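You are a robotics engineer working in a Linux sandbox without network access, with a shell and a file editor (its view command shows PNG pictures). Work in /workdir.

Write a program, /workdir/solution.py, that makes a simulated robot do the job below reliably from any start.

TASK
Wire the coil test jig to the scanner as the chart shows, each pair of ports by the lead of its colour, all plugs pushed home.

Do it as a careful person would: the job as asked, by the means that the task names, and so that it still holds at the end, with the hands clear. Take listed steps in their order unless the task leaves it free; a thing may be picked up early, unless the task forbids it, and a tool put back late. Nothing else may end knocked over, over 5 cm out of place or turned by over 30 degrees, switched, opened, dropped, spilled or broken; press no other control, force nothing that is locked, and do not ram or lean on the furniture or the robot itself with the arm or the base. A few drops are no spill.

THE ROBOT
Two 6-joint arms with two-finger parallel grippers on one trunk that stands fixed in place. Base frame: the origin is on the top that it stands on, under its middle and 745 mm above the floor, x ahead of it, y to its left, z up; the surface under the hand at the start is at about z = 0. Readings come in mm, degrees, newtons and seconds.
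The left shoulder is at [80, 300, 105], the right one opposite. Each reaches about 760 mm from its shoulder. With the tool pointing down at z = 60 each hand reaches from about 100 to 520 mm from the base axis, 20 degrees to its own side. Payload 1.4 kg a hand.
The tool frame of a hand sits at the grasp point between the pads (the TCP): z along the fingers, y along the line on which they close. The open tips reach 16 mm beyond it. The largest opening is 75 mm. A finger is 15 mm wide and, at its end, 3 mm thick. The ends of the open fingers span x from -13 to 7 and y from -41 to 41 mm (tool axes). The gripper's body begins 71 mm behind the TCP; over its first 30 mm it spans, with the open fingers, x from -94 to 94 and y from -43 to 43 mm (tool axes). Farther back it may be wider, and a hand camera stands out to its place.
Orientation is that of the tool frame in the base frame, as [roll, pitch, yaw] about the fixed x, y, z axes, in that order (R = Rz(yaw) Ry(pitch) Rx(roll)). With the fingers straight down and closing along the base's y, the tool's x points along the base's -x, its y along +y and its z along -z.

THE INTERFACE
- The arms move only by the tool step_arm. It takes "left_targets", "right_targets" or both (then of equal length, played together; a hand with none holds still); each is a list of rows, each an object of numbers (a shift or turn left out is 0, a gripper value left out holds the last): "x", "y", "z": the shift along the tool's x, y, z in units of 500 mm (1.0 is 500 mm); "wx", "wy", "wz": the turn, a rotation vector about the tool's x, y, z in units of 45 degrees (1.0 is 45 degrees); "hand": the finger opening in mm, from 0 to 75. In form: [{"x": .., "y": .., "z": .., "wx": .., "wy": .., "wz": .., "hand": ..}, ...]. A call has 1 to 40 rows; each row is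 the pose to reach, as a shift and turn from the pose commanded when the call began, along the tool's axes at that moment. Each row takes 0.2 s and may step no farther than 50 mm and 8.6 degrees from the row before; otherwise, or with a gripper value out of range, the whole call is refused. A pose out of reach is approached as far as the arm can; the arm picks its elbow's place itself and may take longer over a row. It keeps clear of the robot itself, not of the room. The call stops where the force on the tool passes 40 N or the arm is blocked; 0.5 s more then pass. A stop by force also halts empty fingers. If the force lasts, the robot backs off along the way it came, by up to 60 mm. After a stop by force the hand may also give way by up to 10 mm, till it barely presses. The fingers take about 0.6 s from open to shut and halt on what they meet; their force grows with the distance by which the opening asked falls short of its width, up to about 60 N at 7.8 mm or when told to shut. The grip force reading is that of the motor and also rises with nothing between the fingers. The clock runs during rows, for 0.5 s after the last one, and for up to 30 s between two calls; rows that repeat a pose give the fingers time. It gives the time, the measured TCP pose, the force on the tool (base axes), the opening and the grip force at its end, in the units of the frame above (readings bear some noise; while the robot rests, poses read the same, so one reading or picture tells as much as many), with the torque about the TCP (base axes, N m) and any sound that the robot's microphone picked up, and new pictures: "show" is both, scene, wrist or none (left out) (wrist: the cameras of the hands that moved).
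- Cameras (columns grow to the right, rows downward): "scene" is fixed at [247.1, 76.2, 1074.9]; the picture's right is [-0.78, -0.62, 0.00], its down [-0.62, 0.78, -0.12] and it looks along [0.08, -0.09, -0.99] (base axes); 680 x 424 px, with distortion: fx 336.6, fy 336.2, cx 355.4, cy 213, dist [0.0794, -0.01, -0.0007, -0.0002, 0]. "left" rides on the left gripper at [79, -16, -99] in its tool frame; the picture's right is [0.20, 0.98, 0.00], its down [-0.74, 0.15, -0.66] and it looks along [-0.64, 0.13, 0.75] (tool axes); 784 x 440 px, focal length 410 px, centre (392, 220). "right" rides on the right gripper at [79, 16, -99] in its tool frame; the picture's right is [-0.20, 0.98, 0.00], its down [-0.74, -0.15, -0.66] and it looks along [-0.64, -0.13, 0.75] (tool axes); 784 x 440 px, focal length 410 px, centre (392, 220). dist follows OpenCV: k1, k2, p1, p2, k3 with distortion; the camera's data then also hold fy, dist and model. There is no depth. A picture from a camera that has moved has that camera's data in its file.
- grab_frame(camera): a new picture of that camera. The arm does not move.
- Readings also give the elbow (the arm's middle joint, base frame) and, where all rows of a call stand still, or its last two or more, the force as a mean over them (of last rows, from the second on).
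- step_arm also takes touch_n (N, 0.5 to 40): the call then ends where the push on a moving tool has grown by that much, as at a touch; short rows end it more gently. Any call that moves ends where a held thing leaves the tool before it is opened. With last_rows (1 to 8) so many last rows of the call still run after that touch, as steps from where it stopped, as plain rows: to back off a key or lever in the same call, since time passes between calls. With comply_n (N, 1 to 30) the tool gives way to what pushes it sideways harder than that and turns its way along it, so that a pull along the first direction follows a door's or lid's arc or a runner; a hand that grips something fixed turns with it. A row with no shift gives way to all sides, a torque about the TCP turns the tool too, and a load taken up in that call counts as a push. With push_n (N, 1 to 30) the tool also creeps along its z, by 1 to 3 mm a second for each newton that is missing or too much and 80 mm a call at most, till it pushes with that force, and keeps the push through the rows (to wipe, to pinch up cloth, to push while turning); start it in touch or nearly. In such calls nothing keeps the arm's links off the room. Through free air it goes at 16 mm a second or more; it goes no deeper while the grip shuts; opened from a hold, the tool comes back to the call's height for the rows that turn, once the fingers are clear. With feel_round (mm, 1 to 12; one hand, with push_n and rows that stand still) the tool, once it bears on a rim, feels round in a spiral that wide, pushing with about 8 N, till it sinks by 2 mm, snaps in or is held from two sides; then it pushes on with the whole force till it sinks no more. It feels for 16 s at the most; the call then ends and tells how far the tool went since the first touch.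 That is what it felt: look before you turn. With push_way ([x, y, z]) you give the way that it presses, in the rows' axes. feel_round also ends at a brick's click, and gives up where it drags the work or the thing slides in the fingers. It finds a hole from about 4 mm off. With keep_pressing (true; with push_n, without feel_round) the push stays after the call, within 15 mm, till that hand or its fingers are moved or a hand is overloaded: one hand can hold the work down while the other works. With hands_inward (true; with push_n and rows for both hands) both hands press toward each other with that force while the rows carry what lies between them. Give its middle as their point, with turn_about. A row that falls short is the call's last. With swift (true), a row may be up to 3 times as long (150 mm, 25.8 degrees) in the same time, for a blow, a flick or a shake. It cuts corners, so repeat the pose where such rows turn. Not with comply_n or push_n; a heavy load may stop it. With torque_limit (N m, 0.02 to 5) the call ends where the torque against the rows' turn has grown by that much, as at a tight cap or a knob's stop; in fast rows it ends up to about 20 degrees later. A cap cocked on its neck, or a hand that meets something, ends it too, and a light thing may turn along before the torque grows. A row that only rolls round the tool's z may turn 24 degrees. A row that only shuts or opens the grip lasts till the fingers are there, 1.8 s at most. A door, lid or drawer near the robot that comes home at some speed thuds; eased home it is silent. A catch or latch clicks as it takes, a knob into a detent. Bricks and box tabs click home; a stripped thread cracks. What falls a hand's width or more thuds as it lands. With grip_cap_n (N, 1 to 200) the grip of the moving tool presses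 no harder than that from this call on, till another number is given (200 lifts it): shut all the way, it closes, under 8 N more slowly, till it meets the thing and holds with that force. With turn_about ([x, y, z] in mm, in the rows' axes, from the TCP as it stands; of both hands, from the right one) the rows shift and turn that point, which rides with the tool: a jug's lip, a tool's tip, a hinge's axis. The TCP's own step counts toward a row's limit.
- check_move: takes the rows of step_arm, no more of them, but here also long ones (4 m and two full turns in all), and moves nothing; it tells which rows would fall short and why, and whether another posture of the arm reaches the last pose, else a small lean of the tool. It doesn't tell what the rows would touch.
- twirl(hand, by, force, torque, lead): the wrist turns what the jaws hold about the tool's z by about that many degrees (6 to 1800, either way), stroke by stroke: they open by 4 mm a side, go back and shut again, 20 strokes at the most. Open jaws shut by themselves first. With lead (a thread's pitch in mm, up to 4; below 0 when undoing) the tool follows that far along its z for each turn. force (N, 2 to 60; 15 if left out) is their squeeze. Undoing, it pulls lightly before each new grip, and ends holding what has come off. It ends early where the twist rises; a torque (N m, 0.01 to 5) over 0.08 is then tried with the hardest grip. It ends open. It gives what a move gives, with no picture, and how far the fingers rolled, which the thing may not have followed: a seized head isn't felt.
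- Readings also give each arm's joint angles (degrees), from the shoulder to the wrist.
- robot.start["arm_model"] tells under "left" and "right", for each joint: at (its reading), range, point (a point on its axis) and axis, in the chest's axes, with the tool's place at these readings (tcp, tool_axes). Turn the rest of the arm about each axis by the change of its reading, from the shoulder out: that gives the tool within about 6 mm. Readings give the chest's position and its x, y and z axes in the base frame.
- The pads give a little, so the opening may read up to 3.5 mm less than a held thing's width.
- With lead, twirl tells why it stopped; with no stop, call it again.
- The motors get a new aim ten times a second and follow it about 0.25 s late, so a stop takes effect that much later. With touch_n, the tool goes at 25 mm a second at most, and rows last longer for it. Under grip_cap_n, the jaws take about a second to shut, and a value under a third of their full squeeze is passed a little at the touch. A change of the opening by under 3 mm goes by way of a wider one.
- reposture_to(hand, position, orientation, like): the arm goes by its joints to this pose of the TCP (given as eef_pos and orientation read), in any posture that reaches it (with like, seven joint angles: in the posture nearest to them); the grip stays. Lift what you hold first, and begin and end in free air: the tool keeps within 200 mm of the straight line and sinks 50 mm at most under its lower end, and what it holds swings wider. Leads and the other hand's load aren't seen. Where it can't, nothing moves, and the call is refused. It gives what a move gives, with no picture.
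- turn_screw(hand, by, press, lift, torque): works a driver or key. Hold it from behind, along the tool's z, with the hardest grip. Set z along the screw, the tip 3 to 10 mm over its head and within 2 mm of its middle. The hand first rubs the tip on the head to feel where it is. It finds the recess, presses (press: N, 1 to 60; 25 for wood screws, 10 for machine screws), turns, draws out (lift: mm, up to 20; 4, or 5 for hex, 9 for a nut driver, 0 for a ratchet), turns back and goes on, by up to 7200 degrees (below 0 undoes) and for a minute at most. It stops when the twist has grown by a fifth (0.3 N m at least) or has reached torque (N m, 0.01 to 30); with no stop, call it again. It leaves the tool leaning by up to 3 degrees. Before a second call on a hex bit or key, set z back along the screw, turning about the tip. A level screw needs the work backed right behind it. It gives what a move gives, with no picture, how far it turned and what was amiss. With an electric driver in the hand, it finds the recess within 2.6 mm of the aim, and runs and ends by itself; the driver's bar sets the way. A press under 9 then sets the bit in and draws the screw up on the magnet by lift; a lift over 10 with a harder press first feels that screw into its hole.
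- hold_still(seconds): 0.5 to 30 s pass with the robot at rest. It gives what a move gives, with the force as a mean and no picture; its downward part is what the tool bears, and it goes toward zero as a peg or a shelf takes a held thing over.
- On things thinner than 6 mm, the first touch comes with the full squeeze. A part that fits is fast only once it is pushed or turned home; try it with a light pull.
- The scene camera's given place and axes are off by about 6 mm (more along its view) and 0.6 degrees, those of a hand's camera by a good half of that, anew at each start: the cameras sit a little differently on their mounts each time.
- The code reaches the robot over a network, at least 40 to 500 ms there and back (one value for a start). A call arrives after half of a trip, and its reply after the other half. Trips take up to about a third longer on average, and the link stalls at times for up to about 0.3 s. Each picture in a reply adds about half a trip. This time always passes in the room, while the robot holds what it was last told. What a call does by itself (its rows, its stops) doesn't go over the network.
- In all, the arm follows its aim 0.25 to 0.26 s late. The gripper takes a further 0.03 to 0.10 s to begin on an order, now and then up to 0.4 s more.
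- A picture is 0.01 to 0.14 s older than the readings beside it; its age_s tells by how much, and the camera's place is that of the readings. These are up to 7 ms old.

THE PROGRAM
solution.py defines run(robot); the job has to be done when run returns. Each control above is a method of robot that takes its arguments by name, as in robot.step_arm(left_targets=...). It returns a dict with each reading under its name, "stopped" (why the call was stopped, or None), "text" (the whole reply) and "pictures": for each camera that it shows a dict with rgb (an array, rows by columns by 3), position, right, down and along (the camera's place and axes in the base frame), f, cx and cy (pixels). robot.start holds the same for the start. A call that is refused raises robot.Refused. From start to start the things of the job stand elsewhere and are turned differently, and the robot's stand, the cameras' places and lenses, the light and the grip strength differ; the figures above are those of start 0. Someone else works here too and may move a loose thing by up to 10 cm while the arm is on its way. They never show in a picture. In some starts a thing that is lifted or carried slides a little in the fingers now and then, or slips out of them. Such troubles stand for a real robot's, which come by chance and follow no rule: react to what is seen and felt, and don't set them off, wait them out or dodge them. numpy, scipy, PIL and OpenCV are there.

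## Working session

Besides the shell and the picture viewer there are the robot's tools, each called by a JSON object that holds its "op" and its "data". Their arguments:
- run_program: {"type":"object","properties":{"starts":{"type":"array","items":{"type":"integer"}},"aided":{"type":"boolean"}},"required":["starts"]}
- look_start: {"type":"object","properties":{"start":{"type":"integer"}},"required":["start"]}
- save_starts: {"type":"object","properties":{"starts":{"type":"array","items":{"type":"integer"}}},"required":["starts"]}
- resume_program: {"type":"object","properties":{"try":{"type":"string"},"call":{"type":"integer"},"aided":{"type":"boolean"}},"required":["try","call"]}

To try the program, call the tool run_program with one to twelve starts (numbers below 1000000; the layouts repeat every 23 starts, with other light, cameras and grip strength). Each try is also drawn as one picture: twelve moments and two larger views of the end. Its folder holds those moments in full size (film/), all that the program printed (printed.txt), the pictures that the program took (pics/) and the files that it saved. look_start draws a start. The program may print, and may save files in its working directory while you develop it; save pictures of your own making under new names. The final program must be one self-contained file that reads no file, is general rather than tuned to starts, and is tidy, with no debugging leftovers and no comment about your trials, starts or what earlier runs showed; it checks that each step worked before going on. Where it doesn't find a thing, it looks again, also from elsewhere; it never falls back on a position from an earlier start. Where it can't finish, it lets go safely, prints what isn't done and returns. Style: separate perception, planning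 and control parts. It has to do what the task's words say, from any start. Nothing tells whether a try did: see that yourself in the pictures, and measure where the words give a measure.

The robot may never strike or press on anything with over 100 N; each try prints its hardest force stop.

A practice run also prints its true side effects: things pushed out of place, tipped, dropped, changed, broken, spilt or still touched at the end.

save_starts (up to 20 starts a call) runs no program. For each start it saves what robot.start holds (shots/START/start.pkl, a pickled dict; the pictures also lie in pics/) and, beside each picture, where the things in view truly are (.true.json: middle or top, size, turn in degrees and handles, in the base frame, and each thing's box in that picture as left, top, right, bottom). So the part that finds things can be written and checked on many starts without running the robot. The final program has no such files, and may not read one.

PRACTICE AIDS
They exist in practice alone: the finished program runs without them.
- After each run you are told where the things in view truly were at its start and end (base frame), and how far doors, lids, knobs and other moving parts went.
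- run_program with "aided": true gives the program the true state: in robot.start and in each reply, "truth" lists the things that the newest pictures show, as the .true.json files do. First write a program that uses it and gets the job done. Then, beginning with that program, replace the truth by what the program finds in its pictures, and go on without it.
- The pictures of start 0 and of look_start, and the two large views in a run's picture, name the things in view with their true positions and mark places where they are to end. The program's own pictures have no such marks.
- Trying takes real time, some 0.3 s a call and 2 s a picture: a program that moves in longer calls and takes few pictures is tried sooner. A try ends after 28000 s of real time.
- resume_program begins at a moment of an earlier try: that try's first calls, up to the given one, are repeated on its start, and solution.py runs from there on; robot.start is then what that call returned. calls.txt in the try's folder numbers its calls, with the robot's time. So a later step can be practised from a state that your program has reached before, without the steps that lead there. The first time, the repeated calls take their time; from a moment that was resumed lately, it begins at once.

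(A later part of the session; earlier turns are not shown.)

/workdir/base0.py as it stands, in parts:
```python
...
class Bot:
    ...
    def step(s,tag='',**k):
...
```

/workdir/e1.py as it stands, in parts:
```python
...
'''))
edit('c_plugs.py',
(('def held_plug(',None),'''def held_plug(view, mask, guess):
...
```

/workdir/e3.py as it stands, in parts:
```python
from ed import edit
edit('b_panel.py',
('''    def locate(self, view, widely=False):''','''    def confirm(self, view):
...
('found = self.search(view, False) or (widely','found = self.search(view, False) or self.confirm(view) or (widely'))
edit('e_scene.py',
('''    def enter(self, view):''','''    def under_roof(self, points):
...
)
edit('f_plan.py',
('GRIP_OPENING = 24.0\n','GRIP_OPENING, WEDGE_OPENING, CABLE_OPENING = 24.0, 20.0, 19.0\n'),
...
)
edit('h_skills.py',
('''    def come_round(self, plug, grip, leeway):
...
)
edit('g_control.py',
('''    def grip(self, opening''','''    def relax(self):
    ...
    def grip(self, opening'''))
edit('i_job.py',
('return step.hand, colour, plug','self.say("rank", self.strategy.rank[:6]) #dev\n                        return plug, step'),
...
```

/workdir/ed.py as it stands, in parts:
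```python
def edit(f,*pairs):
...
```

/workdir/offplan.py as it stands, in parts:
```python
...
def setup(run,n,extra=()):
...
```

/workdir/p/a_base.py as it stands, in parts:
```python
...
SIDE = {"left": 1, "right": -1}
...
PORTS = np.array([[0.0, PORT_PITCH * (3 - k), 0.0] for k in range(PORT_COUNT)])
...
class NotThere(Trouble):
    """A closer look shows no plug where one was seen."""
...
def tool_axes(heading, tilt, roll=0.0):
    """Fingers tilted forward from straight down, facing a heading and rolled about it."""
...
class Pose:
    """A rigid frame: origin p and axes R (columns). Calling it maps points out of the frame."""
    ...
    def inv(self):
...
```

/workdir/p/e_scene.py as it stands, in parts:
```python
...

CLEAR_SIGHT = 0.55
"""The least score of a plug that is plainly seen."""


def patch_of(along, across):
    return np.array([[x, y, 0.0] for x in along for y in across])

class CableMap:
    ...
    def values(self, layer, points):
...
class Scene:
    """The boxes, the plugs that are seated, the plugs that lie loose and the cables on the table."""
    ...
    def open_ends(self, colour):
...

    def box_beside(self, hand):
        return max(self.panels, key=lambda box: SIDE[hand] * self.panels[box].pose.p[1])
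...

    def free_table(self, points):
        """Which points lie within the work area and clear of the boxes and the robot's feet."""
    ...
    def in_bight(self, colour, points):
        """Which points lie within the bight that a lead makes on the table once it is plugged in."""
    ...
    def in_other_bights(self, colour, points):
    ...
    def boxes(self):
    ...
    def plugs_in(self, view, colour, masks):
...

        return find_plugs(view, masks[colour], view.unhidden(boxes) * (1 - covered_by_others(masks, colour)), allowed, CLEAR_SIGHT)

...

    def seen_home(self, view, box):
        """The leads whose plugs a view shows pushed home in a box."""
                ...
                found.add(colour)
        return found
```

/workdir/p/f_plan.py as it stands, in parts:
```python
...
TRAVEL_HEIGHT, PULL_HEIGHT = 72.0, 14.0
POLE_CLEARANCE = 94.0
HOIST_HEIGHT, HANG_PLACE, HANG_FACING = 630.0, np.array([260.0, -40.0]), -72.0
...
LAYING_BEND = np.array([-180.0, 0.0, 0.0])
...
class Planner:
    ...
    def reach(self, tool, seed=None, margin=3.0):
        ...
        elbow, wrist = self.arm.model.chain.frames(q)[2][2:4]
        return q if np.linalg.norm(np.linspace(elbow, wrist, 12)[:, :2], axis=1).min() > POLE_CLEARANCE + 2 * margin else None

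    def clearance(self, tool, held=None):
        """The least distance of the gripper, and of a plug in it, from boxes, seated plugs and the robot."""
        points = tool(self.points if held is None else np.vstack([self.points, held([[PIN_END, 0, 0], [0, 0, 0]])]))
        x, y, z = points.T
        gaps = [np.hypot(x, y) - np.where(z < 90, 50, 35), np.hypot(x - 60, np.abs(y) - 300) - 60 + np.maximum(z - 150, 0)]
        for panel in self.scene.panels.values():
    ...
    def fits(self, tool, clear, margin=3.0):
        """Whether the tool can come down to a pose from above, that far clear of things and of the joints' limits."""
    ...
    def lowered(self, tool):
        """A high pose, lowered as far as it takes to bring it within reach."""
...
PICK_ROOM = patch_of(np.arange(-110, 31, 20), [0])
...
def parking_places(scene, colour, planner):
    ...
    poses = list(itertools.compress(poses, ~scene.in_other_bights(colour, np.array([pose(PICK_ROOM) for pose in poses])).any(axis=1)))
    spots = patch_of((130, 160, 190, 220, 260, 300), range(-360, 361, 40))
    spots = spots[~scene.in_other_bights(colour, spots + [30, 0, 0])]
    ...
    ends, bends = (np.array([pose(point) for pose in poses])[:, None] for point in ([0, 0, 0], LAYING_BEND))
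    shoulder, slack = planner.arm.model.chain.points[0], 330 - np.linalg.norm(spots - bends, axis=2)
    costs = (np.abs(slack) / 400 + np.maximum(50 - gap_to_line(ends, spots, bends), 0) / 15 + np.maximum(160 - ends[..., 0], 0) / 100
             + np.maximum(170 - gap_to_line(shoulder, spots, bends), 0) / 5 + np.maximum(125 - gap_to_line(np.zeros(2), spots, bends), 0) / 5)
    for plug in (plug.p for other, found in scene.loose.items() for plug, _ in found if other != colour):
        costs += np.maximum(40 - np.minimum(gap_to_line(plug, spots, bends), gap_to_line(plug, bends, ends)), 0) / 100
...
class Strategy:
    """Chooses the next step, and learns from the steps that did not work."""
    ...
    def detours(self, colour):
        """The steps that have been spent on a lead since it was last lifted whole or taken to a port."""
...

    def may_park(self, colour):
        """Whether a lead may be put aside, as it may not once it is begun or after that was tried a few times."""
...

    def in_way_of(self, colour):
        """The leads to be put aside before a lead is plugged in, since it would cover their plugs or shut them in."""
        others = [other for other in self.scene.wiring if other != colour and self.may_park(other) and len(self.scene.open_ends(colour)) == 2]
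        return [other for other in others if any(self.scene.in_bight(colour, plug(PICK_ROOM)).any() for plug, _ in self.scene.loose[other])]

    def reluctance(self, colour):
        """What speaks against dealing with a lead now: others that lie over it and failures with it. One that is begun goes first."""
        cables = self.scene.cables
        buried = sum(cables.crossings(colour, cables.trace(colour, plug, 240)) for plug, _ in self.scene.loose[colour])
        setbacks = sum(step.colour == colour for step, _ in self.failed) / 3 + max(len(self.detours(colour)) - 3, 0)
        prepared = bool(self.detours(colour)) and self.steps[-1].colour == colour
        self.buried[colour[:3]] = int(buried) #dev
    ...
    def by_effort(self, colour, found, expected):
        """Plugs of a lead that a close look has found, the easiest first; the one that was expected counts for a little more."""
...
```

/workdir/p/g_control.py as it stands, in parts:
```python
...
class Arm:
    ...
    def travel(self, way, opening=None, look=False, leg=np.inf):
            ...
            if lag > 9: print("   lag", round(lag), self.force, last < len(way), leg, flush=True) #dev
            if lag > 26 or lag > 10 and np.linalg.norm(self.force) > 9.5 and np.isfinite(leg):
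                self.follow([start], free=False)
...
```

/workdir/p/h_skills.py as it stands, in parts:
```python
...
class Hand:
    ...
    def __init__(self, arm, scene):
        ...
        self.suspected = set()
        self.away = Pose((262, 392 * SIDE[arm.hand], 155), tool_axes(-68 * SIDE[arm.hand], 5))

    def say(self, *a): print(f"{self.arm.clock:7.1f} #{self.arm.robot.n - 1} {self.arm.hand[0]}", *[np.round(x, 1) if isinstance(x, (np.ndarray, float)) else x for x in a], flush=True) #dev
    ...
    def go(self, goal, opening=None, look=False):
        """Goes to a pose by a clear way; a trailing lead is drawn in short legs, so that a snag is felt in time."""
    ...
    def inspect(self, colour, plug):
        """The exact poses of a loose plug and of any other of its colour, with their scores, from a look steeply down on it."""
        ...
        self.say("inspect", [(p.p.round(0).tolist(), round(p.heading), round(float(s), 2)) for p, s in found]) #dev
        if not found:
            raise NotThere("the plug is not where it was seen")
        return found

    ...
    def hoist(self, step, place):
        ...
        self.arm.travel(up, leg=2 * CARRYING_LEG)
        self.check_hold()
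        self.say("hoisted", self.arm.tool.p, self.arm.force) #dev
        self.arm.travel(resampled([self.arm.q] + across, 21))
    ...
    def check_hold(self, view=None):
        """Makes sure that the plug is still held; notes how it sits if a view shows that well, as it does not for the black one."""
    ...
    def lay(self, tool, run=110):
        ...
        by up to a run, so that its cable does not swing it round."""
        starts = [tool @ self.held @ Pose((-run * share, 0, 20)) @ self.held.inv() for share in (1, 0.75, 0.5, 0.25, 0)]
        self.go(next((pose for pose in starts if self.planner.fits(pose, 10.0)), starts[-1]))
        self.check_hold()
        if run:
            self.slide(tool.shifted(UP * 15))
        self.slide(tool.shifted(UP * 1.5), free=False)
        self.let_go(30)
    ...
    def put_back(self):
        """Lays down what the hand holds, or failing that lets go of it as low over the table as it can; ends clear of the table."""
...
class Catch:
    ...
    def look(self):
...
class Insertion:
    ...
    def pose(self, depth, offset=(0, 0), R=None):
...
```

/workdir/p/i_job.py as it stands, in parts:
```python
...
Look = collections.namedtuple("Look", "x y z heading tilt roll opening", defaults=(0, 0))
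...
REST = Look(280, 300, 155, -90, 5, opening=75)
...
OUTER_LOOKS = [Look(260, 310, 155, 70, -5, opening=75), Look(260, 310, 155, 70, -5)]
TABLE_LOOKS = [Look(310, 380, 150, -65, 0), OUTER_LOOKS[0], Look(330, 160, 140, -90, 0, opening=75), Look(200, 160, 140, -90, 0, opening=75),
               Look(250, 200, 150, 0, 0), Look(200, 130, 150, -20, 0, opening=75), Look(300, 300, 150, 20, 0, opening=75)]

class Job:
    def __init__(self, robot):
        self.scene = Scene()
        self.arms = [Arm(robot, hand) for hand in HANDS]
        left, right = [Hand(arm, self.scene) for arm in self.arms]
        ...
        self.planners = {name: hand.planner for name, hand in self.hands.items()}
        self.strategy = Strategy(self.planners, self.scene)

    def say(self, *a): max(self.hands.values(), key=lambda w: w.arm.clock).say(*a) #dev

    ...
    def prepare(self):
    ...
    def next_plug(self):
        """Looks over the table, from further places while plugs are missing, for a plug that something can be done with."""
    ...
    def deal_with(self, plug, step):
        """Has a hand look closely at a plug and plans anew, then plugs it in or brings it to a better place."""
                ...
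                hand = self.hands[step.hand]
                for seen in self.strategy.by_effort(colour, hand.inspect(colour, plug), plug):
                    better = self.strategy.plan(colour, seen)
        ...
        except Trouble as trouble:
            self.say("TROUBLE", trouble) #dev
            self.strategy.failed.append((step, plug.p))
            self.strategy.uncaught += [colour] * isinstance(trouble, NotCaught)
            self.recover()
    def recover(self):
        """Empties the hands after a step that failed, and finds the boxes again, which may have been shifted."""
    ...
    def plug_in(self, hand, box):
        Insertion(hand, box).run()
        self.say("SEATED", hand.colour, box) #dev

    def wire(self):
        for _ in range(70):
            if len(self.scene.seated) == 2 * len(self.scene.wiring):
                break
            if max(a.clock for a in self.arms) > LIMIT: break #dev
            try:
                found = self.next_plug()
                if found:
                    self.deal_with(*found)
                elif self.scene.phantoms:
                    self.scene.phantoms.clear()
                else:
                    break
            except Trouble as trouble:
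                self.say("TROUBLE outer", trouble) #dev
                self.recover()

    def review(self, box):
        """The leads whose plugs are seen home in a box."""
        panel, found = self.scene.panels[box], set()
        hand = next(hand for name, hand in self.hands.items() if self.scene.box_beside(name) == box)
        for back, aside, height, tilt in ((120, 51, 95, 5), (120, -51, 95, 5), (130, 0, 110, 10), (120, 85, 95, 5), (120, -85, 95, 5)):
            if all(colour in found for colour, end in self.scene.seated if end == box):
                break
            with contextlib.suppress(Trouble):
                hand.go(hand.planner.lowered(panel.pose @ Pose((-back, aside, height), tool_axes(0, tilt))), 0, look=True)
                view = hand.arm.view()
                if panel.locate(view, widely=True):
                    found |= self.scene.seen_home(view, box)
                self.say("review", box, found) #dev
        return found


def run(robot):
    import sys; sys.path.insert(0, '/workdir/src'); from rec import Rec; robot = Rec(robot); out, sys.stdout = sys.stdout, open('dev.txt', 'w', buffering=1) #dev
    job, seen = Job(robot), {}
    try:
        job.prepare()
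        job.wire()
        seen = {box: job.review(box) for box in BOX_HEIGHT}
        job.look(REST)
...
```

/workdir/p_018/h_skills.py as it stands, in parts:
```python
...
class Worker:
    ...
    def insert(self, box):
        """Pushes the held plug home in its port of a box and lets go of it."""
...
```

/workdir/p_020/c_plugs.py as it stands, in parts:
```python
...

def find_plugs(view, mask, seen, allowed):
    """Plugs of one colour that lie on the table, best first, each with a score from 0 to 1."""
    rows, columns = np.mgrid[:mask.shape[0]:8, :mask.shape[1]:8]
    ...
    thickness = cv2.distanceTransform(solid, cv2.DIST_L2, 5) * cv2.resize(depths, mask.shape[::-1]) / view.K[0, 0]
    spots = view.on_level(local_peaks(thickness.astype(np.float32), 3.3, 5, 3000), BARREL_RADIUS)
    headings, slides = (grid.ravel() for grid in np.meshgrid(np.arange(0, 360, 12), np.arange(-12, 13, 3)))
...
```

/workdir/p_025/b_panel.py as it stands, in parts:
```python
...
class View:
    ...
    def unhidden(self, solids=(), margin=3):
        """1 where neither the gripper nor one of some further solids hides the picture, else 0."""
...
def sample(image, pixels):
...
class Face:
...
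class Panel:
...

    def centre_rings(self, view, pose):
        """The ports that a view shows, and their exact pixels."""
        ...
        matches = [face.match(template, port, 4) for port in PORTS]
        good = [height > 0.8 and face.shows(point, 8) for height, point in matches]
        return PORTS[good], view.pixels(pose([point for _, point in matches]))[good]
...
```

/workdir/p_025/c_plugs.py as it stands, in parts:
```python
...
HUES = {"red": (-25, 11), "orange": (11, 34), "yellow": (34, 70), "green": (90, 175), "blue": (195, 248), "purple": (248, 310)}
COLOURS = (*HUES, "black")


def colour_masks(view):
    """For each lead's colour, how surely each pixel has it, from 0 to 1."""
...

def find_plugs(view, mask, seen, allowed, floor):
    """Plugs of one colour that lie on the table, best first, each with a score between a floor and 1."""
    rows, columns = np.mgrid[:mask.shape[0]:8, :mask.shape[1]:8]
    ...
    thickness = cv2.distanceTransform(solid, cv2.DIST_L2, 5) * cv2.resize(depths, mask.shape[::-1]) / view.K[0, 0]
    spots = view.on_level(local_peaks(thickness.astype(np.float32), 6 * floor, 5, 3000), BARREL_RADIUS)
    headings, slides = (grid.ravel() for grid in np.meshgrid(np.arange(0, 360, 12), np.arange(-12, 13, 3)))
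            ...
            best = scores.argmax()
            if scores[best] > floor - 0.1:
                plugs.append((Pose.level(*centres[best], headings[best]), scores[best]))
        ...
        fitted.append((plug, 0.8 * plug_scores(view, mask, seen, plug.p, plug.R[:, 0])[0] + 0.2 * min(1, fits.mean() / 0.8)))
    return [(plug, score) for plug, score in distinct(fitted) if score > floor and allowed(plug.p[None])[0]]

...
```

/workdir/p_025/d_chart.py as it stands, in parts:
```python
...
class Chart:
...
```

```bash
cd /workdir; cat ed.py ev.sh offplan.py offpark.py build.py lint.py | head -220
```

```text
def edit(f,*pairs):
    s=open('/workdir/p/'+f).read()
    for a,b in pairs:
        if isinstance(a,tuple):
            i=s.index(a[0]); j=s.index(a[1],i) if a[1] else len(s); s=s[:i]+b+s[j:]
        else:
            assert s.count(a)==1,(a,s.count(a)); s=s.replace(a,b)
    open('/workdir/p/'+f,'w').write(s)
#!/bin/bash
# events of a run
for r in "$@"; do echo "== $r"; grep -E "${P:-step|SEATED|TROUBLE|MISSED|!!|no plan|Stopped|NOT|lag|in port|draw back|UNSEAT|Trace|Error|cable off|pulled}" runs/$r/dev.txt | sed -E 's/np.float64//g; s/array//g; s/ +/ /g; s/None //g; s/\[ /[/g; s/ \]/]/g; s/; the commanded pose.*//' | sed -E "s#(crowd [0-9]\.[0-9][0-9]?).*#\1#; s#step (left|right) ##" | uniq | cut -c1-${W:-125}; done
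"""offplan.py RUN:index ... : ranks and plans at a survey"""
from evo import *
from i_job import *
import types,time
def setup(run,n,extra=()):
    i,t=surveys(run)[n]; ids=[i-1,i]+([i-3,i-2] if n==0 else [])+list(extra)
    V,M,P,L=calibrated(run,ids); sc=Scene(); sc.panels=P; sc.wiring={c:{'jig':a,'scanner':b} for c,(a,b) in FIXED.items()}
    for l in open(f'runs/{run}/dev.txt'):
        w=l.split()
        if 'SEATED' in l and float(w[0])<t: sc.seated.add((w[4],w[5]))
    if n==0: sc.survey([v for k,v in V.items() if k[0] in (i-3,i-2)])
    sc.survey([v for k,v in V.items() if k[0] in (i-1,i)])
    pl={h:Planner(types.SimpleNamespace(hand=h,model=M[h]),sc) for h in HANDS}
    return sc,Strategy(pl,sc),V
def show(st): return 'NONE' if st is None else f"{st.hand[0]} {st.box or ''} {'stage %d,%d,%d'%(*st.stage.p[:2],st.stage.heading) if st.stage else ''} {'' if st.pull is None else 'pull %d,%d by %d,%d'%(*st.taken.p[:2],*st.pull[:2])} op {st.opening}"
if __name__=='__main__':
  for a in sys.argv[1:]:
    run,n=a.split(':'); sc,S,V=setup(run,int(n)); t=time.time(); R=S.ranked_plugs(); print('==',a,'%.1fs'%(time.time()-t),S.rank)
    for c,p in R[:int(os.environ.get('N',4))]:
        print('   ',c,p.p[:2].round(),round(p.heading),'crowd %.2f'%crowding(sc,c,p),show(S.plan(c,p)))
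"""offpark.py RUN:index ... : plays the parking plan on a survey, drawn"""
from offplan import *
ims=[]
for a in sys.argv[1:]:
    run,n=a.split(':'); sc,S,V=setup(run,int(n)); k=.66; yc=0
    im=gam(top(list(V.values()),k,yc,w=900,h=420),.8).copy(); f=lambda p:(int((yc+450-p[1])*k),int((490-p[0])*k))
    g=patch_of(range(150,450,4),range(-450,450,4)); m=sc.in_other_bights(None,g).reshape(75,-1).astype(np.uint8)
    for p in g[(m-cv2.erode(m,np.ones((3,3),np.uint8))).ravel()>0]: cv2.circle(im,f(p),0,(0,170,170))
    t=time.time(); R=S.ranked_plugs(); print('==',a,'%.1fs'%(time.time()-t),*S.rank); done=set()
    for c,p in R:
        if c in S.to_park and c not in done:
            t=time.time(); st=S.plan(c,p); print('   ',c,p.p[:2].round(),round(p.heading),show(st),st and st.touchdown,'%.1fs'%(time.time()-t)); done.add(c)
            if st and st.touchdown is not None:
                col=dict(red=(255,0,0),green=(0,150,0),yellow=(200,200,0),blue=(0,0,255),purple=(160,0,200),orange=(255,128,0),black=(0,0,0))[c]
                pts=[st.stage([30,0,0]),st.stage(LAYING_BEND),st.touchdown]
                cv2.polylines(im,[np.array([f(q) for q in pts])],False,col,1); cv2.circle(im,f(st.stage.p),4,col,2)
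                sc.cables.layers[c][:]=0; px=np.int32((np.array(pts)[:,:2]-CableMap.CORNER[:2])/1.5)
                cv2.polylines(sc.cables.layers[c],[px],False,1.,3); cv2.line(sc.cables.layers[c],*map(tuple,np.int32((st.stage([[-20,0,0],[20,0,0]])[:,:2]-CableMap.CORNER[:2])/1.5).tolist()),1.,8)
                sc.loose[c]=[(st.stage,1.)]
    cv2.putText(im,a,(3,14),0,.5,(255,0,255),1); ims.append(im)
save('a',grid(ims,3))
import sys,glob,re
dev='dev' in sys.argv
out=[]
for f in sorted(glob.glob('/workdir/p/?_*.py')):
    for l in open(f):
        if re.match(r'from [a-z]_\w+ import \*',l): continue
        if l.rstrip().endswith('#dev') and not dev: continue
        out.append(l)
s=''.join(out)
s=re.sub(r'\n{4,}','\n\n\n',s); s=re.sub(r'\n\n\n+(    )',r'\n\n\1',s)
for a in sys.argv[1:]:
    if '=' in a: s+=a+'\n'
open('/workdir/solution.py','w').write(s); compile(s,'solution.py','exec'); print(len(s.splitlines()),'lines')
import ast,builtins,sys,dis,types,re
src=open('/workdir/solution.py').read(); g={}; code=compile(src,'s','exec'); exec(code,g); T=ast.parse(src)
def walk(c):
    for i in dis.get_instructions(c):
        if i.opname=='LOAD_GLOBAL' and i.argval not in g and not hasattr(builtins,i.argval): print('undefined',i.argval,c.co_name)
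    for k in c.co_consts:
        if isinstance(k,types.CodeType): walk(k)
walk(code)
import numpy as np,cv2,itertools,collections,contextlib
defined={n.name for n in ast.walk(T) if isinstance(n,(ast.FunctionDef,ast.ClassDef))}|{n.attr for n in ast.walk(T) if isinstance(n,ast.Attribute) and isinstance(n.ctx,ast.Store)}|{n.id for n in ast.walk(T) if isinstance(n,ast.Name) and isinstance(n.ctx,ast.Store)}
known=set().union(*[dir(x) for x in (np,np.linalg,np.ndarray,cv2,itertools,collections,contextlib,list,dict,set,str,g['Rotation'],g['Step'],g['Look'])])
print('unknown attrs',{n.attr for n in ast.walk(T) if isinstance(n,ast.Attribute)}-defined-known)
names=[n.name for n in ast.walk(T) if isinstance(n,(ast.FunctionDef,ast.ClassDef))]+[k for k in g if k.isupper()]
print('unused',[n for n in names if len(re.findall(r'\b'+n+r'\b',src))<2 and not n.startswith('__')])
```

```bash
cd /workdir; cp -r p p_026; cat > e_027.py <<'E'
from ed import edit
edit('c_plugs.py',
 ('def find_plugs(view, mask, seen, allowed, floor):\n    """Plugs of one colour that lie on the table, best first, each with a score between a floor and 1."""',
  'def find_plugs(view, mask, seen, allowed):\n    """Plugs of one colour that lie on the table, best first, each with a score up to 1."""'),
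 ('6 * floor, 5, 3000','3.3, 5, 3000'),
 ('scores[best] > floor - 0.1','scores[best] > CLEAR_SIGHT - 0.1'),
 ('if score > floor and allowed','if score > CLEAR_SIGHT and allowed'),
 ('COLOURS = (*HUES, "black")\n','COLOURS = (*HUES, "black")\nCLEAR_SIGHT = 0.55\n"""The least score of a plug that is plainly seen."""\n'))
edit('e_scene.py',
 ('CLEAR_SIGHT = 0.55\n"""The least score of a plug that is plainly seen."""\n\n\n',''),
 (', allowed, CLEAR_SIGHT)',', allowed)'),
 ('    def free_table(self, points):','''    def sides(self):
        """How far to the right and to the left the bench is free: there is so much room beside the boxes."""
        middles = [panel.pose.p[1] for panel in self.panels.values()]
        return (min(middles) - ROOM_BESIDE, max(middles) + ROOM_BESIDE) if len(middles) == 2 else (-np.inf, np.inf)

    def free_table(self, points):'''),
 ('def patch_of(along, across):','ROOM_BESIDE = 390.0\n\n\ndef patch_of(along, across):'),
 (('    def seen_home(self, view, box):',None),'''    def ports_seen(self, view, box):
        """The leads whose plugs a view shows pushed home in a box, and those whose ports it shows empty."""
        masks, seen, panel = colour_masks(view), view.unhidden(), self.panels[box]
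        bare = panel.centre_rings(view, panel.pose)[0][:, 1]
        empty = {colour for colour, ports in self.wiring.items() if PORTS[ports[box], 1] in bare}
        filled = set()
        for colour in set(self.wiring) - empty:
            home = self.home(colour, box)
            plug = fit_plug(view, masks[colour], home, [4, 1, 1, 0.01, 1, 1])[0]
            pixels = view.pixels(plug_points(home.p, home.R[:, 0], view.camera.p, PLUG_BODY))
            if sample(masks[colour] * seen, pixels).mean() > 0.6 and home.inv()(plug.p)[0] > -4:
                filled.add(colour)
        return filled, empty
'''))
edit('f_plan.py',
 ('''        return q if np.linalg.norm(np.linspace(elbow, wrist, 12)[:, :2], axis=1).min() > POLE_CLEARANCE + 2 * margin else None''',
  '''        off_pole = np.linalg.norm(np.linspace(elbow, wrist, 12)[:, :2], axis=1).min() - POLE_CLEARANCE
        off_wall = self.scene.sides()[1] - max(elbow[1], wrist[1]) - FOREARM_RADIUS
        return q if min(off_pole, off_wall) > 2 * margin else None'''),
 ('POLE_CLEARANCE = 94.0','POLE_CLEARANCE, SHOULDER_CLEARANCE, FOREARM_RADIUS = 94.0, 96.0, 36.0'),
 ('''        gaps = [np.hypot(x, y) - np.where(z < 90, 50, 35), np.hypot(x - 60, np.abs(y) - 300) - 60 + np.maximum(z - 150, 0)]''',
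  '''        right, left = self.scene.sides()
        gaps = [np.hypot(x, y) - np.where(z < 90, 50, 35), np.hypot(x - 60, np.abs(y) - 300) - 60 + np.maximum(z - 150, 0),
                np.linalg.norm(np.c_[x, np.abs(y), z] - np.abs(self.arm.model.chain.points[1]), axis=1) - SHOULDER_CLEARANCE,
                left + 10 - y, np.maximum(y - right + 10, z - 130)]'''),
 ('from boxes, seated plugs and the robot."""','from boxes, seated plugs, the robot and the room."""'),
 ('''    spots = patch_of((130, 160''','''    poses = [pose for pose in poses if SIDE[planner.arm.hand] * min(pose.p, pose(LAYING_BEND), key=lambda p: p[0])[1] > -150 or pose(LAYING_BEND)[0] > 190]
    spots = patch_of((130, 160'''),
 ('330 - np.linalg.norm(spots - bends, axis=2)','260 - np.linalg.norm(spots - bends, axis=2)'),
 ('''    for plug in (plug.p for other''','''    dragged = spots + 90 * (bends - spots) / (np.linalg.norm(bends - spots, axis=2, keepdims=True) + 1e-6)
    costs += 0.4 * scene.in_other_bights(colour, dragged + [30, 0, 0])
    for plug in (plug.p for other'''),
 (('    def in_way_of(self, colour):','    def reluctance'),'''    def in_way_of(self, colour):
        """The leads to be put aside before a lead is plugged in, since it would cover their plugs or shut them in.
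        For one that has been put aside before, it is enough that one plug stays free."""
        def in_way(other):
            within = [self.scene.in_bight(colour, plug(PICK_ROOM)).any() for plug, _ in self.scene.loose[other]]
            return any(within) and (all(within) or not self.parkings(other))

        others = [other for other in self.scene.wiring if other != colour and self.may_park(other)]
        return list(filter(in_way, others)) if len(self.scene.open_ends(colour)) == 2 else []

'''),
 (('    def may_park(self, colour):','    def in_way_of'),'''    def parkings(self, colour):
        return sum(step.colour == colour and step.touchdown is not None for step in self.steps)

    def may_park(self, colour):
        """Whether a lead may be put aside, as it may not once it is begun or after that was tried a few times."""
        return len(self.scene.open_ends(colour)) == 2 and self.parkings(colour) < 3 and len(self.detours(colour)) < 5

'''))
edit('g_control.py',
 ('if lag > 26 or lag > 10 and np.linalg.norm(self.force) > 9.5 and np.isfinite(leg):','if lag > 26 or np.isfinite(leg) and (lag > 20 or lag > 11 and np.linalg.norm(self.force) > 9):'))
edit('h_skills.py',
 ('Pose((262, 392 * SIDE[arm.hand], 155), tool_axes(-68 * SIDE[arm.hand], 5))','Pose((275, 365 * SIDE[arm.hand], 155), tool_axes(-20 * SIDE[arm.hand], 5))'),
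 ('''        if not found:
            raise NotThere("the plug is not where it was seen")
        return found''','''        return found'''),
 ('leg=50)','leg=40)'),
 (('        starts = [tool @ self.held','        self.check_hold()\n        if run:'),'''        starts = [tool @ self.held @ Pose((-run * share, 0, 20)) @ self.held.inv() for share in (1, 0.75, 0.5, 0.25, 0)]
        try:
            self.go(next((pose for pose in starts if self.planner.fits(pose, 10.0)), starts[-1]))
        except FellShort:
            self.go(starts[-1])
'''))
edit('i_job.py',
 ('Look(310, 380, 150, -65, 0)','Look(310, 345, 150, -60, 0)'),
 ('''        self.strategy = Strategy(self.planners, self.scene)
''','''        self.strategy = Strategy(self.planners, self.scene)
        self.elusive = set()
'''),
 ('''                for seen in self.strategy.by_effort(colour, hand.inspect(colour, plug), plug):''',
  '''                found = hand.inspect(colour, plug)
                if not found and colour not in self.elusive:
                    raise NotThere("the plug is not where it was seen")
                for seen in self.strategy.by_effort(colour, found, plug):'''),
 ('''            self.say("TROUBLE", trouble) #dev
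            self.strategy.failed''','''            self.say("TROUBLE", trouble) #dev
            print(f"The {colour} lead: {trouble}.")
            self.strategy.failed'''),
 ('''        self.say("SEATED", hand.colour, box) #dev
''','''        self.say("SEATED", hand.colour, box) #dev
        print(f"The {hand.colour} lead has snapped into the {box}.")
'''),
 (('    def wire(self):',None),'''    def wire(self):
        """Deals with one loose plug after another, until all are in or nothing more can be done."""
        while self.scene.undone() and self.steps_left:
            self.steps_left -= 1
            if max(a.clock for a in self.arms) > LIMIT: break #dev
            try:
                found = self.next_plug()
                if found:
                    self.deal_with(*found)
                elif {colour for colour, _ in self.scene.phantoms} - self.elusive:
                    self.elusive |= {colour for colour, _ in self.scene.phantoms}
                    self.scene.phantoms.clear()
                else:
                    break
            except Trouble as trouble:
                self.say("TROUBLE outer", trouble) #dev
                print(f"On the way: {trouble}.")
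                self.recover()

    def review(self, hand):
        """Looks at the plugs in the box beside a hand; gives the ends that have come out again."""
        box = self.scene.box_beside(hand.arm.hand)
        panel, unsure, out = self.scene.panels[box], {colour for colour, end in self.scene.seated if end == box}, set()
        for back, aside, height, tilt in REVIEW_LOOKS:
            with contextlib.suppress(Trouble):
                if unsure:
                    hand.go(hand.planner.lowered(panel.pose @ Pose((-back, aside, height), tool_axes(0, tilt))), 0, look=True)
                    view = hand.arm.view()
                    filled, empty = self.scene.ports_seen(view, box) if panel.locate(view, widely=True) else (set(), set())
                    out |= unsure & empty
                    unsure -= filled | empty
                    self.say("review", box, "filled", filled, "empty", empty) #dev
        for colour in unsure:
            print(f"The {colour} plug snapped into the {box}, but is hidden from view there.")
        return {(colour, box) for colour in out}

    def carry_through(self):
        self.prepare()
        for _ in range(3):
            self.wire()
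            out = set().union(*map(self.review, self.hands.values()))
            self.scene.seated -= out
            if out: self.say("UNSEAT", out) #dev
            if not out:
                break

    def finish(self):
        """Leaves the hands empty and clear of the work, and tells what is not done."""
        for hand in self.hands.values():
            hand.put_back()
        with contextlib.suppress(Trouble):
            self.look(REST)
        for colour, box in self.scene.undone():
            print(f"Not done: the {colour} lead is not plugged into the {box}.")
        if not self.scene.undone():
            print("All leads are plugged in as the chart shows.")


def run(robot):
    import sys; sys.path.insert(0, '/workdir/src'); from rec import Rec; robot = Rec(robot); out, sys.stdout = sys.stdout, open('dev.txt', 'w', buffering=1) #dev
    job = Job(robot)
    try:
        job.carry_through()
    except Trouble as trouble:
        print(f"Stopped: {trouble}.")
    finally:
        job.finish()
    sys.stdout = out; print('troubles', len(job.strategy.failed), "seated", len(job.scene.seated), "at", max(a.clock for a in job.arms)) #dev
LIMIT = 400 #dev
'''),
 ('        self.elusive = set()\n','        self.steps_left, self.elusive = 70, set()\n'),
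 ('''

class Job:
''','''REVIEW_LOOKS = [(120, 51, 95, 5), (120, -51, 95, 5), (130, 0, 110, 10), (120, 85, 95, 5), (120, -85, 95, 5)]
"""Poses before a panel: how far back, aside and up, and the tilt."""


class Job:
    """The whole job. A lead is elusive once none of its plugs could be confirmed from close by; then a look from afar has to do."""

'''))
edit('e_scene.py',
 ('    def box_beside(self, hand):','''    def undone(self):
        return [(colour, box) for colour in COLOURS for box in self.open_ends(colour)]

    def box_beside(self, hand):'''))
E
python e_027.py && python build.py && python lint.py; export OMP_NUM_THREADS=1; python - <<'E'
import sys; sys.path.insert(0,'/workdir')
from offplan import *
sc,S,V=setup('026_start0' if os.path.exists('runs/026_start0') else sorted(os.listdir('runs'))[-1],0)
print(S.planners['left'].arm.model.chain.points[:3], S.planners['right'].arm.model.chain.points[:3], sc.sides())
E
ls runs | tail -12
```

```text
2304 lines
unknown attrs {'step_arm', 'grab_frame', 'hold_still', 'reposture_to', 'Refused'}
unused []
[[ 60.  300.   64.1]
 [ 80.  299.7 105. ]
 [190.3 298.5 344.9]] [[  60.  -300.    64.1]
 [  80.  -299.8  105. ]
 [ 193.1 -298.8  343.6]] (np.float64(-598.018463027223), np.float64(461.53465619947923))
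024_start1
024_start12
024_start16
024_start3
025_start1
025_start12
025_start3
025_start8
026_start0
026_start1
026_start12
026_start19
```

```bash
cd /workdir; export OMP_NUM_THREADS=1; grep -c '#dev' solution.py; wc -l p/*.py | tail -1; python offpark.py 026_start0:0 026_start1:0 026_start12:0 026_start19:0 025_start3:0 025_start8:0 2>&1 | cut -c1-170; cat evo.py | head -40; grep -n "review" runs/025_start*/dev.txt | cut -c1-150
```

```text
0
  2364 total
== 026_start0:0 1.2s ['red', 'yel'] {'red': 0, 'ora': 0, 'yel': 0, 'gre': 0, 'blu': 3, 'pur': 2, 'bla': 0} [('gre', 376, 2, 1.8), ('gre', 405, 2, 2.3), ('pur', 195, 3, 1.
    red [312. -83.] 82 r  stage 310,180,15  op 24.0 [ 130. -120.    0.] 0.4s
    yellow [ 361. -175.] 91 r  stage 310,220,29  op 24.0 [ 130. -120.    0.] 0.3s
== 026_start1:0 1.3s ['red', 'yel', 'gre'] {'red': 2, 'ora': 1, 'yel': 1, 'gre': 0, 'blu': 0, 'pur': 1, 'bla': 2} [('bla', 293, 3, 1.3), ('bla', 264, 3, 1.5), ('blu', 154
    yellow [ 373. -218.] 109 r  stage 205,160,75  op 24.0 [130. 160.   0.] 0.5s
    red [255. -87.] 93 r  stage 160,160,89  op 24.0 [260. 200.   0.] 0.4s
    green [358. -19.] -108 l   pull 372,16 by -4,89 op 19.0 None 0.2s
== 026_start12:0 1.3s ['red', 'yel', 'blu'] {'red': 2, 'ora': 0, 'yel': 1, 'gre': 0, 'blu': 0, 'pur': 0, 'bla': 6} [('bla', 230, 3, 1.9), ('bla', 257, 3, 1.9), ('red', 34
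    blue [221. 164.] -66 r  stage 300,80,-75  op 24.0 None 0.3s
    yellow [373. -79.] 56 r  stage 160,140,89  op 24.0 [ 260. -280.    0.] 0.3s
    red [349. 111.] 82 r  stage 325,-200,75  op 24.0 [ 220. -120.    0.] 0.4s
== 026_start19:0 1.2s ['yel', 'blu', 'gre'] {'red': 0, 'ora': 0, 'yel': 0, 'gre': 1, 'blu': 4, 'pur': 0, 'bla': 0} [('ora', 210, 3, 0.4), ('ora', 239, 3, 0.5), ('pur', 29
    yellow [ 359. -124.] 106 r  stage 175,180,75  op 24.0 [ 160. -160.    0.] 0.3s
    green [351.  56.] -56 l  stage 190,-120,-75  op 24.0 [ 130. -200.    0.] 0.3s
    blue [232.  25.] -122 l   pull 270,69 by 58,68 op 19.0 None 0.1s
== 025_start3:0 1.2s ['yel', 'blu', 'gre', 'pur'] {'red': 1, 'ora': 1, 'yel': 2, 'gre': 1, 'blu': 4, 'pur': 1, 'bla': 3} [('red', 375, 4, 1.1), ('gre', 339, 4, 1.2), ('gr
    purple [302. 100.] -73 l  stage 160,-100,-105  op 24.0 [300. 320.   0.] 0.3s
    green [339.  26.] -90 l  stage 325,260,45  op 24.0 [300. 360.   0.] 0.3s
    yellow [ 368. -145.] 65 r  stage 130,100,89  op 24.0 [130.  40.   0.] 0.5s
    blue [225.  -4.] -79 l  stage 160,-180,-105  op 24.0 [260. 320.   0.] 0.3s
== 025_start8:0 1.1s ['red', 'yel', 'gre'] {'red': 2, 'ora': 3, 'yel': 0, 'gre': 2, 'blu': 0, 'pur': 2, 'bla': 0} [('bla', 173, 3, 0.8), ('bla', 201, 3, 0.9), ('red', 287
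    red [ 287. -147.] 113 r  stage 235,200,45  op 24.0 [300. 160.   0.] 0.4s
    yellow [ 328. -262.] 112 r  stage 280,-80,75  op 24.0 None 0.2s
    green [331. -24.] -77 l  stage 175,20,-119  op 24.0 [300. 360.   0.] 0.4s
"""top-down mosaics at the REST surveys of a run: evo.py RUN first last step"""
from replay import *
import re
def top(vs,k,yc,w=720,h=400):
    out=np.zeros((int(h*k),int(w*k),3),np.float32); W=np.zeros(out.shape[:2],np.float32)+1e-6
    for v in vs:
        a=([490,yc+w/2,3.],[0,-1/k,0],[-1/k,0,0],out.shape[1::-1])
        im=v.sheet(v.rgb,*a).astype(np.float32); m=v.sheet(v.unhidden(),*a)
        r,c=np.mgrid[:out.shape[0],:out.shape[1]]/k
        d=np.hypot(490-r-v.camera.p[0],yc+w/2-c-v.camera.p[1]); ww=m*np.exp(-d/9)*1e18
        out+=im*ww[...,None]; W+=ww
    return (out/W[...,None]).astype(np.uint8)
def surveys(run):
    t=open(f'runs/{run}/dev.txt').read().split('\n'); ids=[]; prev=False
    for l in t:
        m=re.search(r'([\d.]+) #(\d+) \w loose',l)
        if m and not prev: ids.append((int(m[2]),float(m[1])))
        prev=bool(m)
    return ids
if __name__=='__main__':
    run=sys.argv[1]; S=surveys(run); S=eval('S['+sys.argv[2]+']'); k=float(sys.argv[3]) if len(sys.argv)>3 else .66
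    V,M,P,L=calibrated(run,[j for i,_ in S for j in (i-1,i)]); yc=(P['jig'].pose.p[1]+P['scanner'].pose.p[1])/2*.6; ims=[]
    for i,t in S:
        im=gam(top([v for kk,v in V.items() if kk[0] in (i-1,i)],k,yc),.8).copy(); cv2.putText(im,f'#{i} {t:.0f}s',(3,14),0,.5,(255,0,255),1); ims.append(im)
    save('a',grid(ims,int(1930//ims[0].shape[1])))
runs/025_start1/dev.txt:645: 1743.3 #787 l review jig {'purple', 'green', 'orange', 'blue'}
runs/025_start1/dev.txt:651: 1745.8 #788 l review jig {'purple', 'green', 'orange', 'blue', 'yellow', 'red'}
runs/025_start1/dev.txt:657: 1754.3 #790 r review scanner {'purple', 'green', 'blue', 'black', 'red'}
runs/025_start1/dev.txt:663: 1756.8 #791 r review scanner {'purple', 'green', 'blue', 'orange', 'black', 'yellow', 'red'}
runs/025_start12/dev.txt:618: 1709.2 #746 l review jig {'blue', 'orange', 'purple', 'black'}
runs/025_start12/dev.txt:624: 1711.4 #747 l review jig {'black', 'purple', 'red', 'yellow', 'blue', 'orange'}
runs/025_start12/dev.txt:629: 1721.6 #749 r review scanner {'blue', 'purple', 'black'}
runs/025_start12/dev.txt:634: 1724.0 #750 r review scanner {'black', 'purple', 'red', 'yellow', 'blue', 'orange'}
runs/025_start3/dev.txt:461: 1065.9 #548 l review jig {'orange', 'purple', 'black', 'green', 'blue', 'red'}
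runs/025_start3/dev.txt:466: 1068.2 #549 l review jig {'green', 'orange', 'purple', 'black', 'yellow', 'blue', 'red'}
runs/025_start3/dev.txt:472: 1077.8 #551 r review scanner {'purple', 'black', 'green', 'blue', 'red'}
runs/025_start3/dev.txt:477: 1080.1 #552 r review scanner {'green', 'orange', 'purple', 'black', 'yellow', 'blue', 'red'}
runs/025_start8/dev.txt:489: 1237.9 #574 l review jig {'green', 'orange', 'black', 'red', 'purple', 'blue'}
runs/025_start8/dev.txt:495: 1240.4 #575 l review jig {'yellow', 'black', 'blue', 'green', 'orange', 'red', 'purple'}
runs/025_start8/dev.txt:501: 1250.2 #577 r review scanner {'yellow', 'green', 'black', 'red', 'purple', 'blue'}
runs/025_start8/dev.txt:507: 1252.8 #578 r review scanner {'yellow', 'black', 'blue', 'green', 'orange', 'red', 'purple'}
```

```bash
cd /workdir; export OMP_NUM_THREADS=1; cat > x12.py <<'E'
from evo import *
from i_job import *
for run,items in {'025_start1':[(787,'left','jig'),(788,'left','jig'),(790,'right','scanner'),(791,'right','scanner')],
  '025_start12':[(746,'left','jig'),(747,'left','jig'),(749,'right','scanner'),(750,'right','scanner')],
  '025_start3':[(548,'left','jig'),(549,'left','jig'),(551,'right','scanner'),(552,'right','scanner')],
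  '025_start8':[(574,'left','jig'),(575,'left','jig'),(577,'right','scanner'),(578,'right','scanner')]}.items():
    V,M,P,L=calibrated(run,[i for i,_,_ in items]); sc=Scene(); sc.panels=P; sc.wiring={c:{'jig':a,'scanner':b} for c,(a,b) in FIXED.items()}
    for i,h,b in items:
        v=V[(i,h)]; ok=P[b].locate(v,widely=True)
        face=Face(v,P[b].pose,3.0,150,50); t=ring_template(b,3.0)
        print(run,i,b,ok,sc.ports_seen(v,b),[round(float(face.match(t,p,4)[0]),2) for p in PORTS])
E
python x12.py
```

```text
025_start1 787 jig True ({'green', 'orange', 'blue', 'purple'}, {'black'}) [0.0, 0.0, 0.64, 0.61, 0.0, 0.69, 0.95]
025_start1 788 jig True ({'yellow', 'blue', 'red', 'purple'}, {'black'}) [0.72, 0.0, 0.7, 0.31, 0.33, 0.54, 0.95]
025_start1 790 scanner True ({'green', 'blue', 'red', 'purple'}, {'black'}) [0.54, 0.56, 0.0, 0.0, 0.41, 0.0, 0.96]
025_start1 791 scanner True ({'orange', 'blue', 'purple', 'red', 'yellow'}, set()) [0.0, 0.0, 0.53, 0.62, 0.58, 0.0, 0.36]
025_start12 746 jig False (set(), set()) [0.0, 0.0, 0.0, 0.0, 0.0, 0.0, 0.0]
025_start12 747 jig False (set(), set()) [0.0, 0.0, 0.0, 0.0, 0.09, 0.25, 0.0]
025_start12 749 scanner False ({'black', 'blue', 'purple'}, set()) [0.18, 0.24, 0.0, 0.0, 0.0, 0.0, 0.0]
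025_start12 750 scanner True ({'orange', 'blue', 'yellow', 'red'}, set()) [0.0, 0.0, 0.55, 0.62, 0.58, 0.0, 0.0]
025_start3 548 jig True ({'orange', 'blue', 'black', 'purple', 'green', 'red'}, set()) [0.0, 0.0, 0.7, 0.65, 0.0, 0.7, 0.72]
025_start3 549 jig True ({'blue', 'black', 'purple', 'red', 'yellow'}, set()) [0.74, 0.0, 0.76, 0.0, 0.0, 0.0, 0.75]
025_start3 551 scanner True ({'blue', 'black', 'purple', 'green', 'red'}, set()) [0.55, 0.52, 0.0, 0.0, 0.41, 0.0, 0.0]
025_start3 552 scanner True ({'orange', 'blue', 'purple', 'red', 'yellow'}, set()) [0.0, 0.0, 0.55, 0.62, 0.58, 0.32, 0.0]
025_start8 574 jig True ({'orange', 'blue', 'black', 'purple', 'green', 'red'}, set()) [0.3, 0.0, 0.74, 0.67, 0.0, 0.72, 0.72]
025_start8 575 jig True ({'blue', 'black', 'purple', 'red', 'yellow'}, set()) [0.73, 0.0, 0.76, 0.0, 0.0, 0.6, 0.75]
025_start8 577 scanner True ({'blue', 'black', 'purple', 'green', 'red', 'yellow'}, set()) [0.53, 0.56, 0.0, 0.56, 0.41, 0.0, 0.0]
025_start8 578 scanner True ({'orange', 'blue', 'black', 'purple', 'red', 'yellow'}, set()) [0.0, 0.0, 0.54, 0.61, 0.59, 0.0, 0.0]
```

View /workdir/v/a.png

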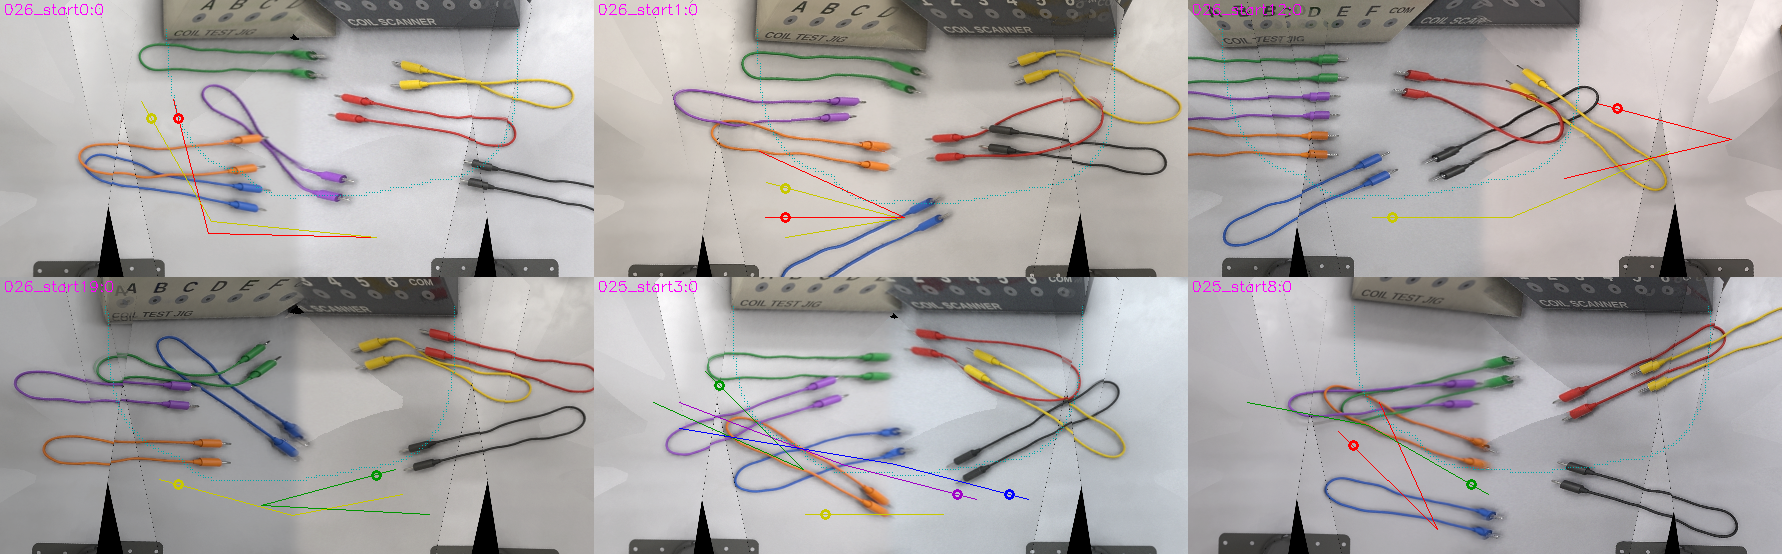

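```bash
cd /workdir; python - <<'E'
from ed import edit
edit('b_panel.py',('def centre_rings(self, view, pose):','def centre_rings(self, view, pose, likeness=0.8):'),('height > 0.8 and face.shows','height > likeness and face.shows'))
edit('e_scene.py',('panel.centre_rings(view, panel.pose)[0]','panel.centre_rings(view, panel.pose, 0.87)[0]'))
E
python build.py dev LIMIT=2500; python lint.py
```

```text
2357 lines
unknown attrs {'step_arm', 'grab_frame', 'Refused', 'hold_still', 'reposture_to'}
unused []
```

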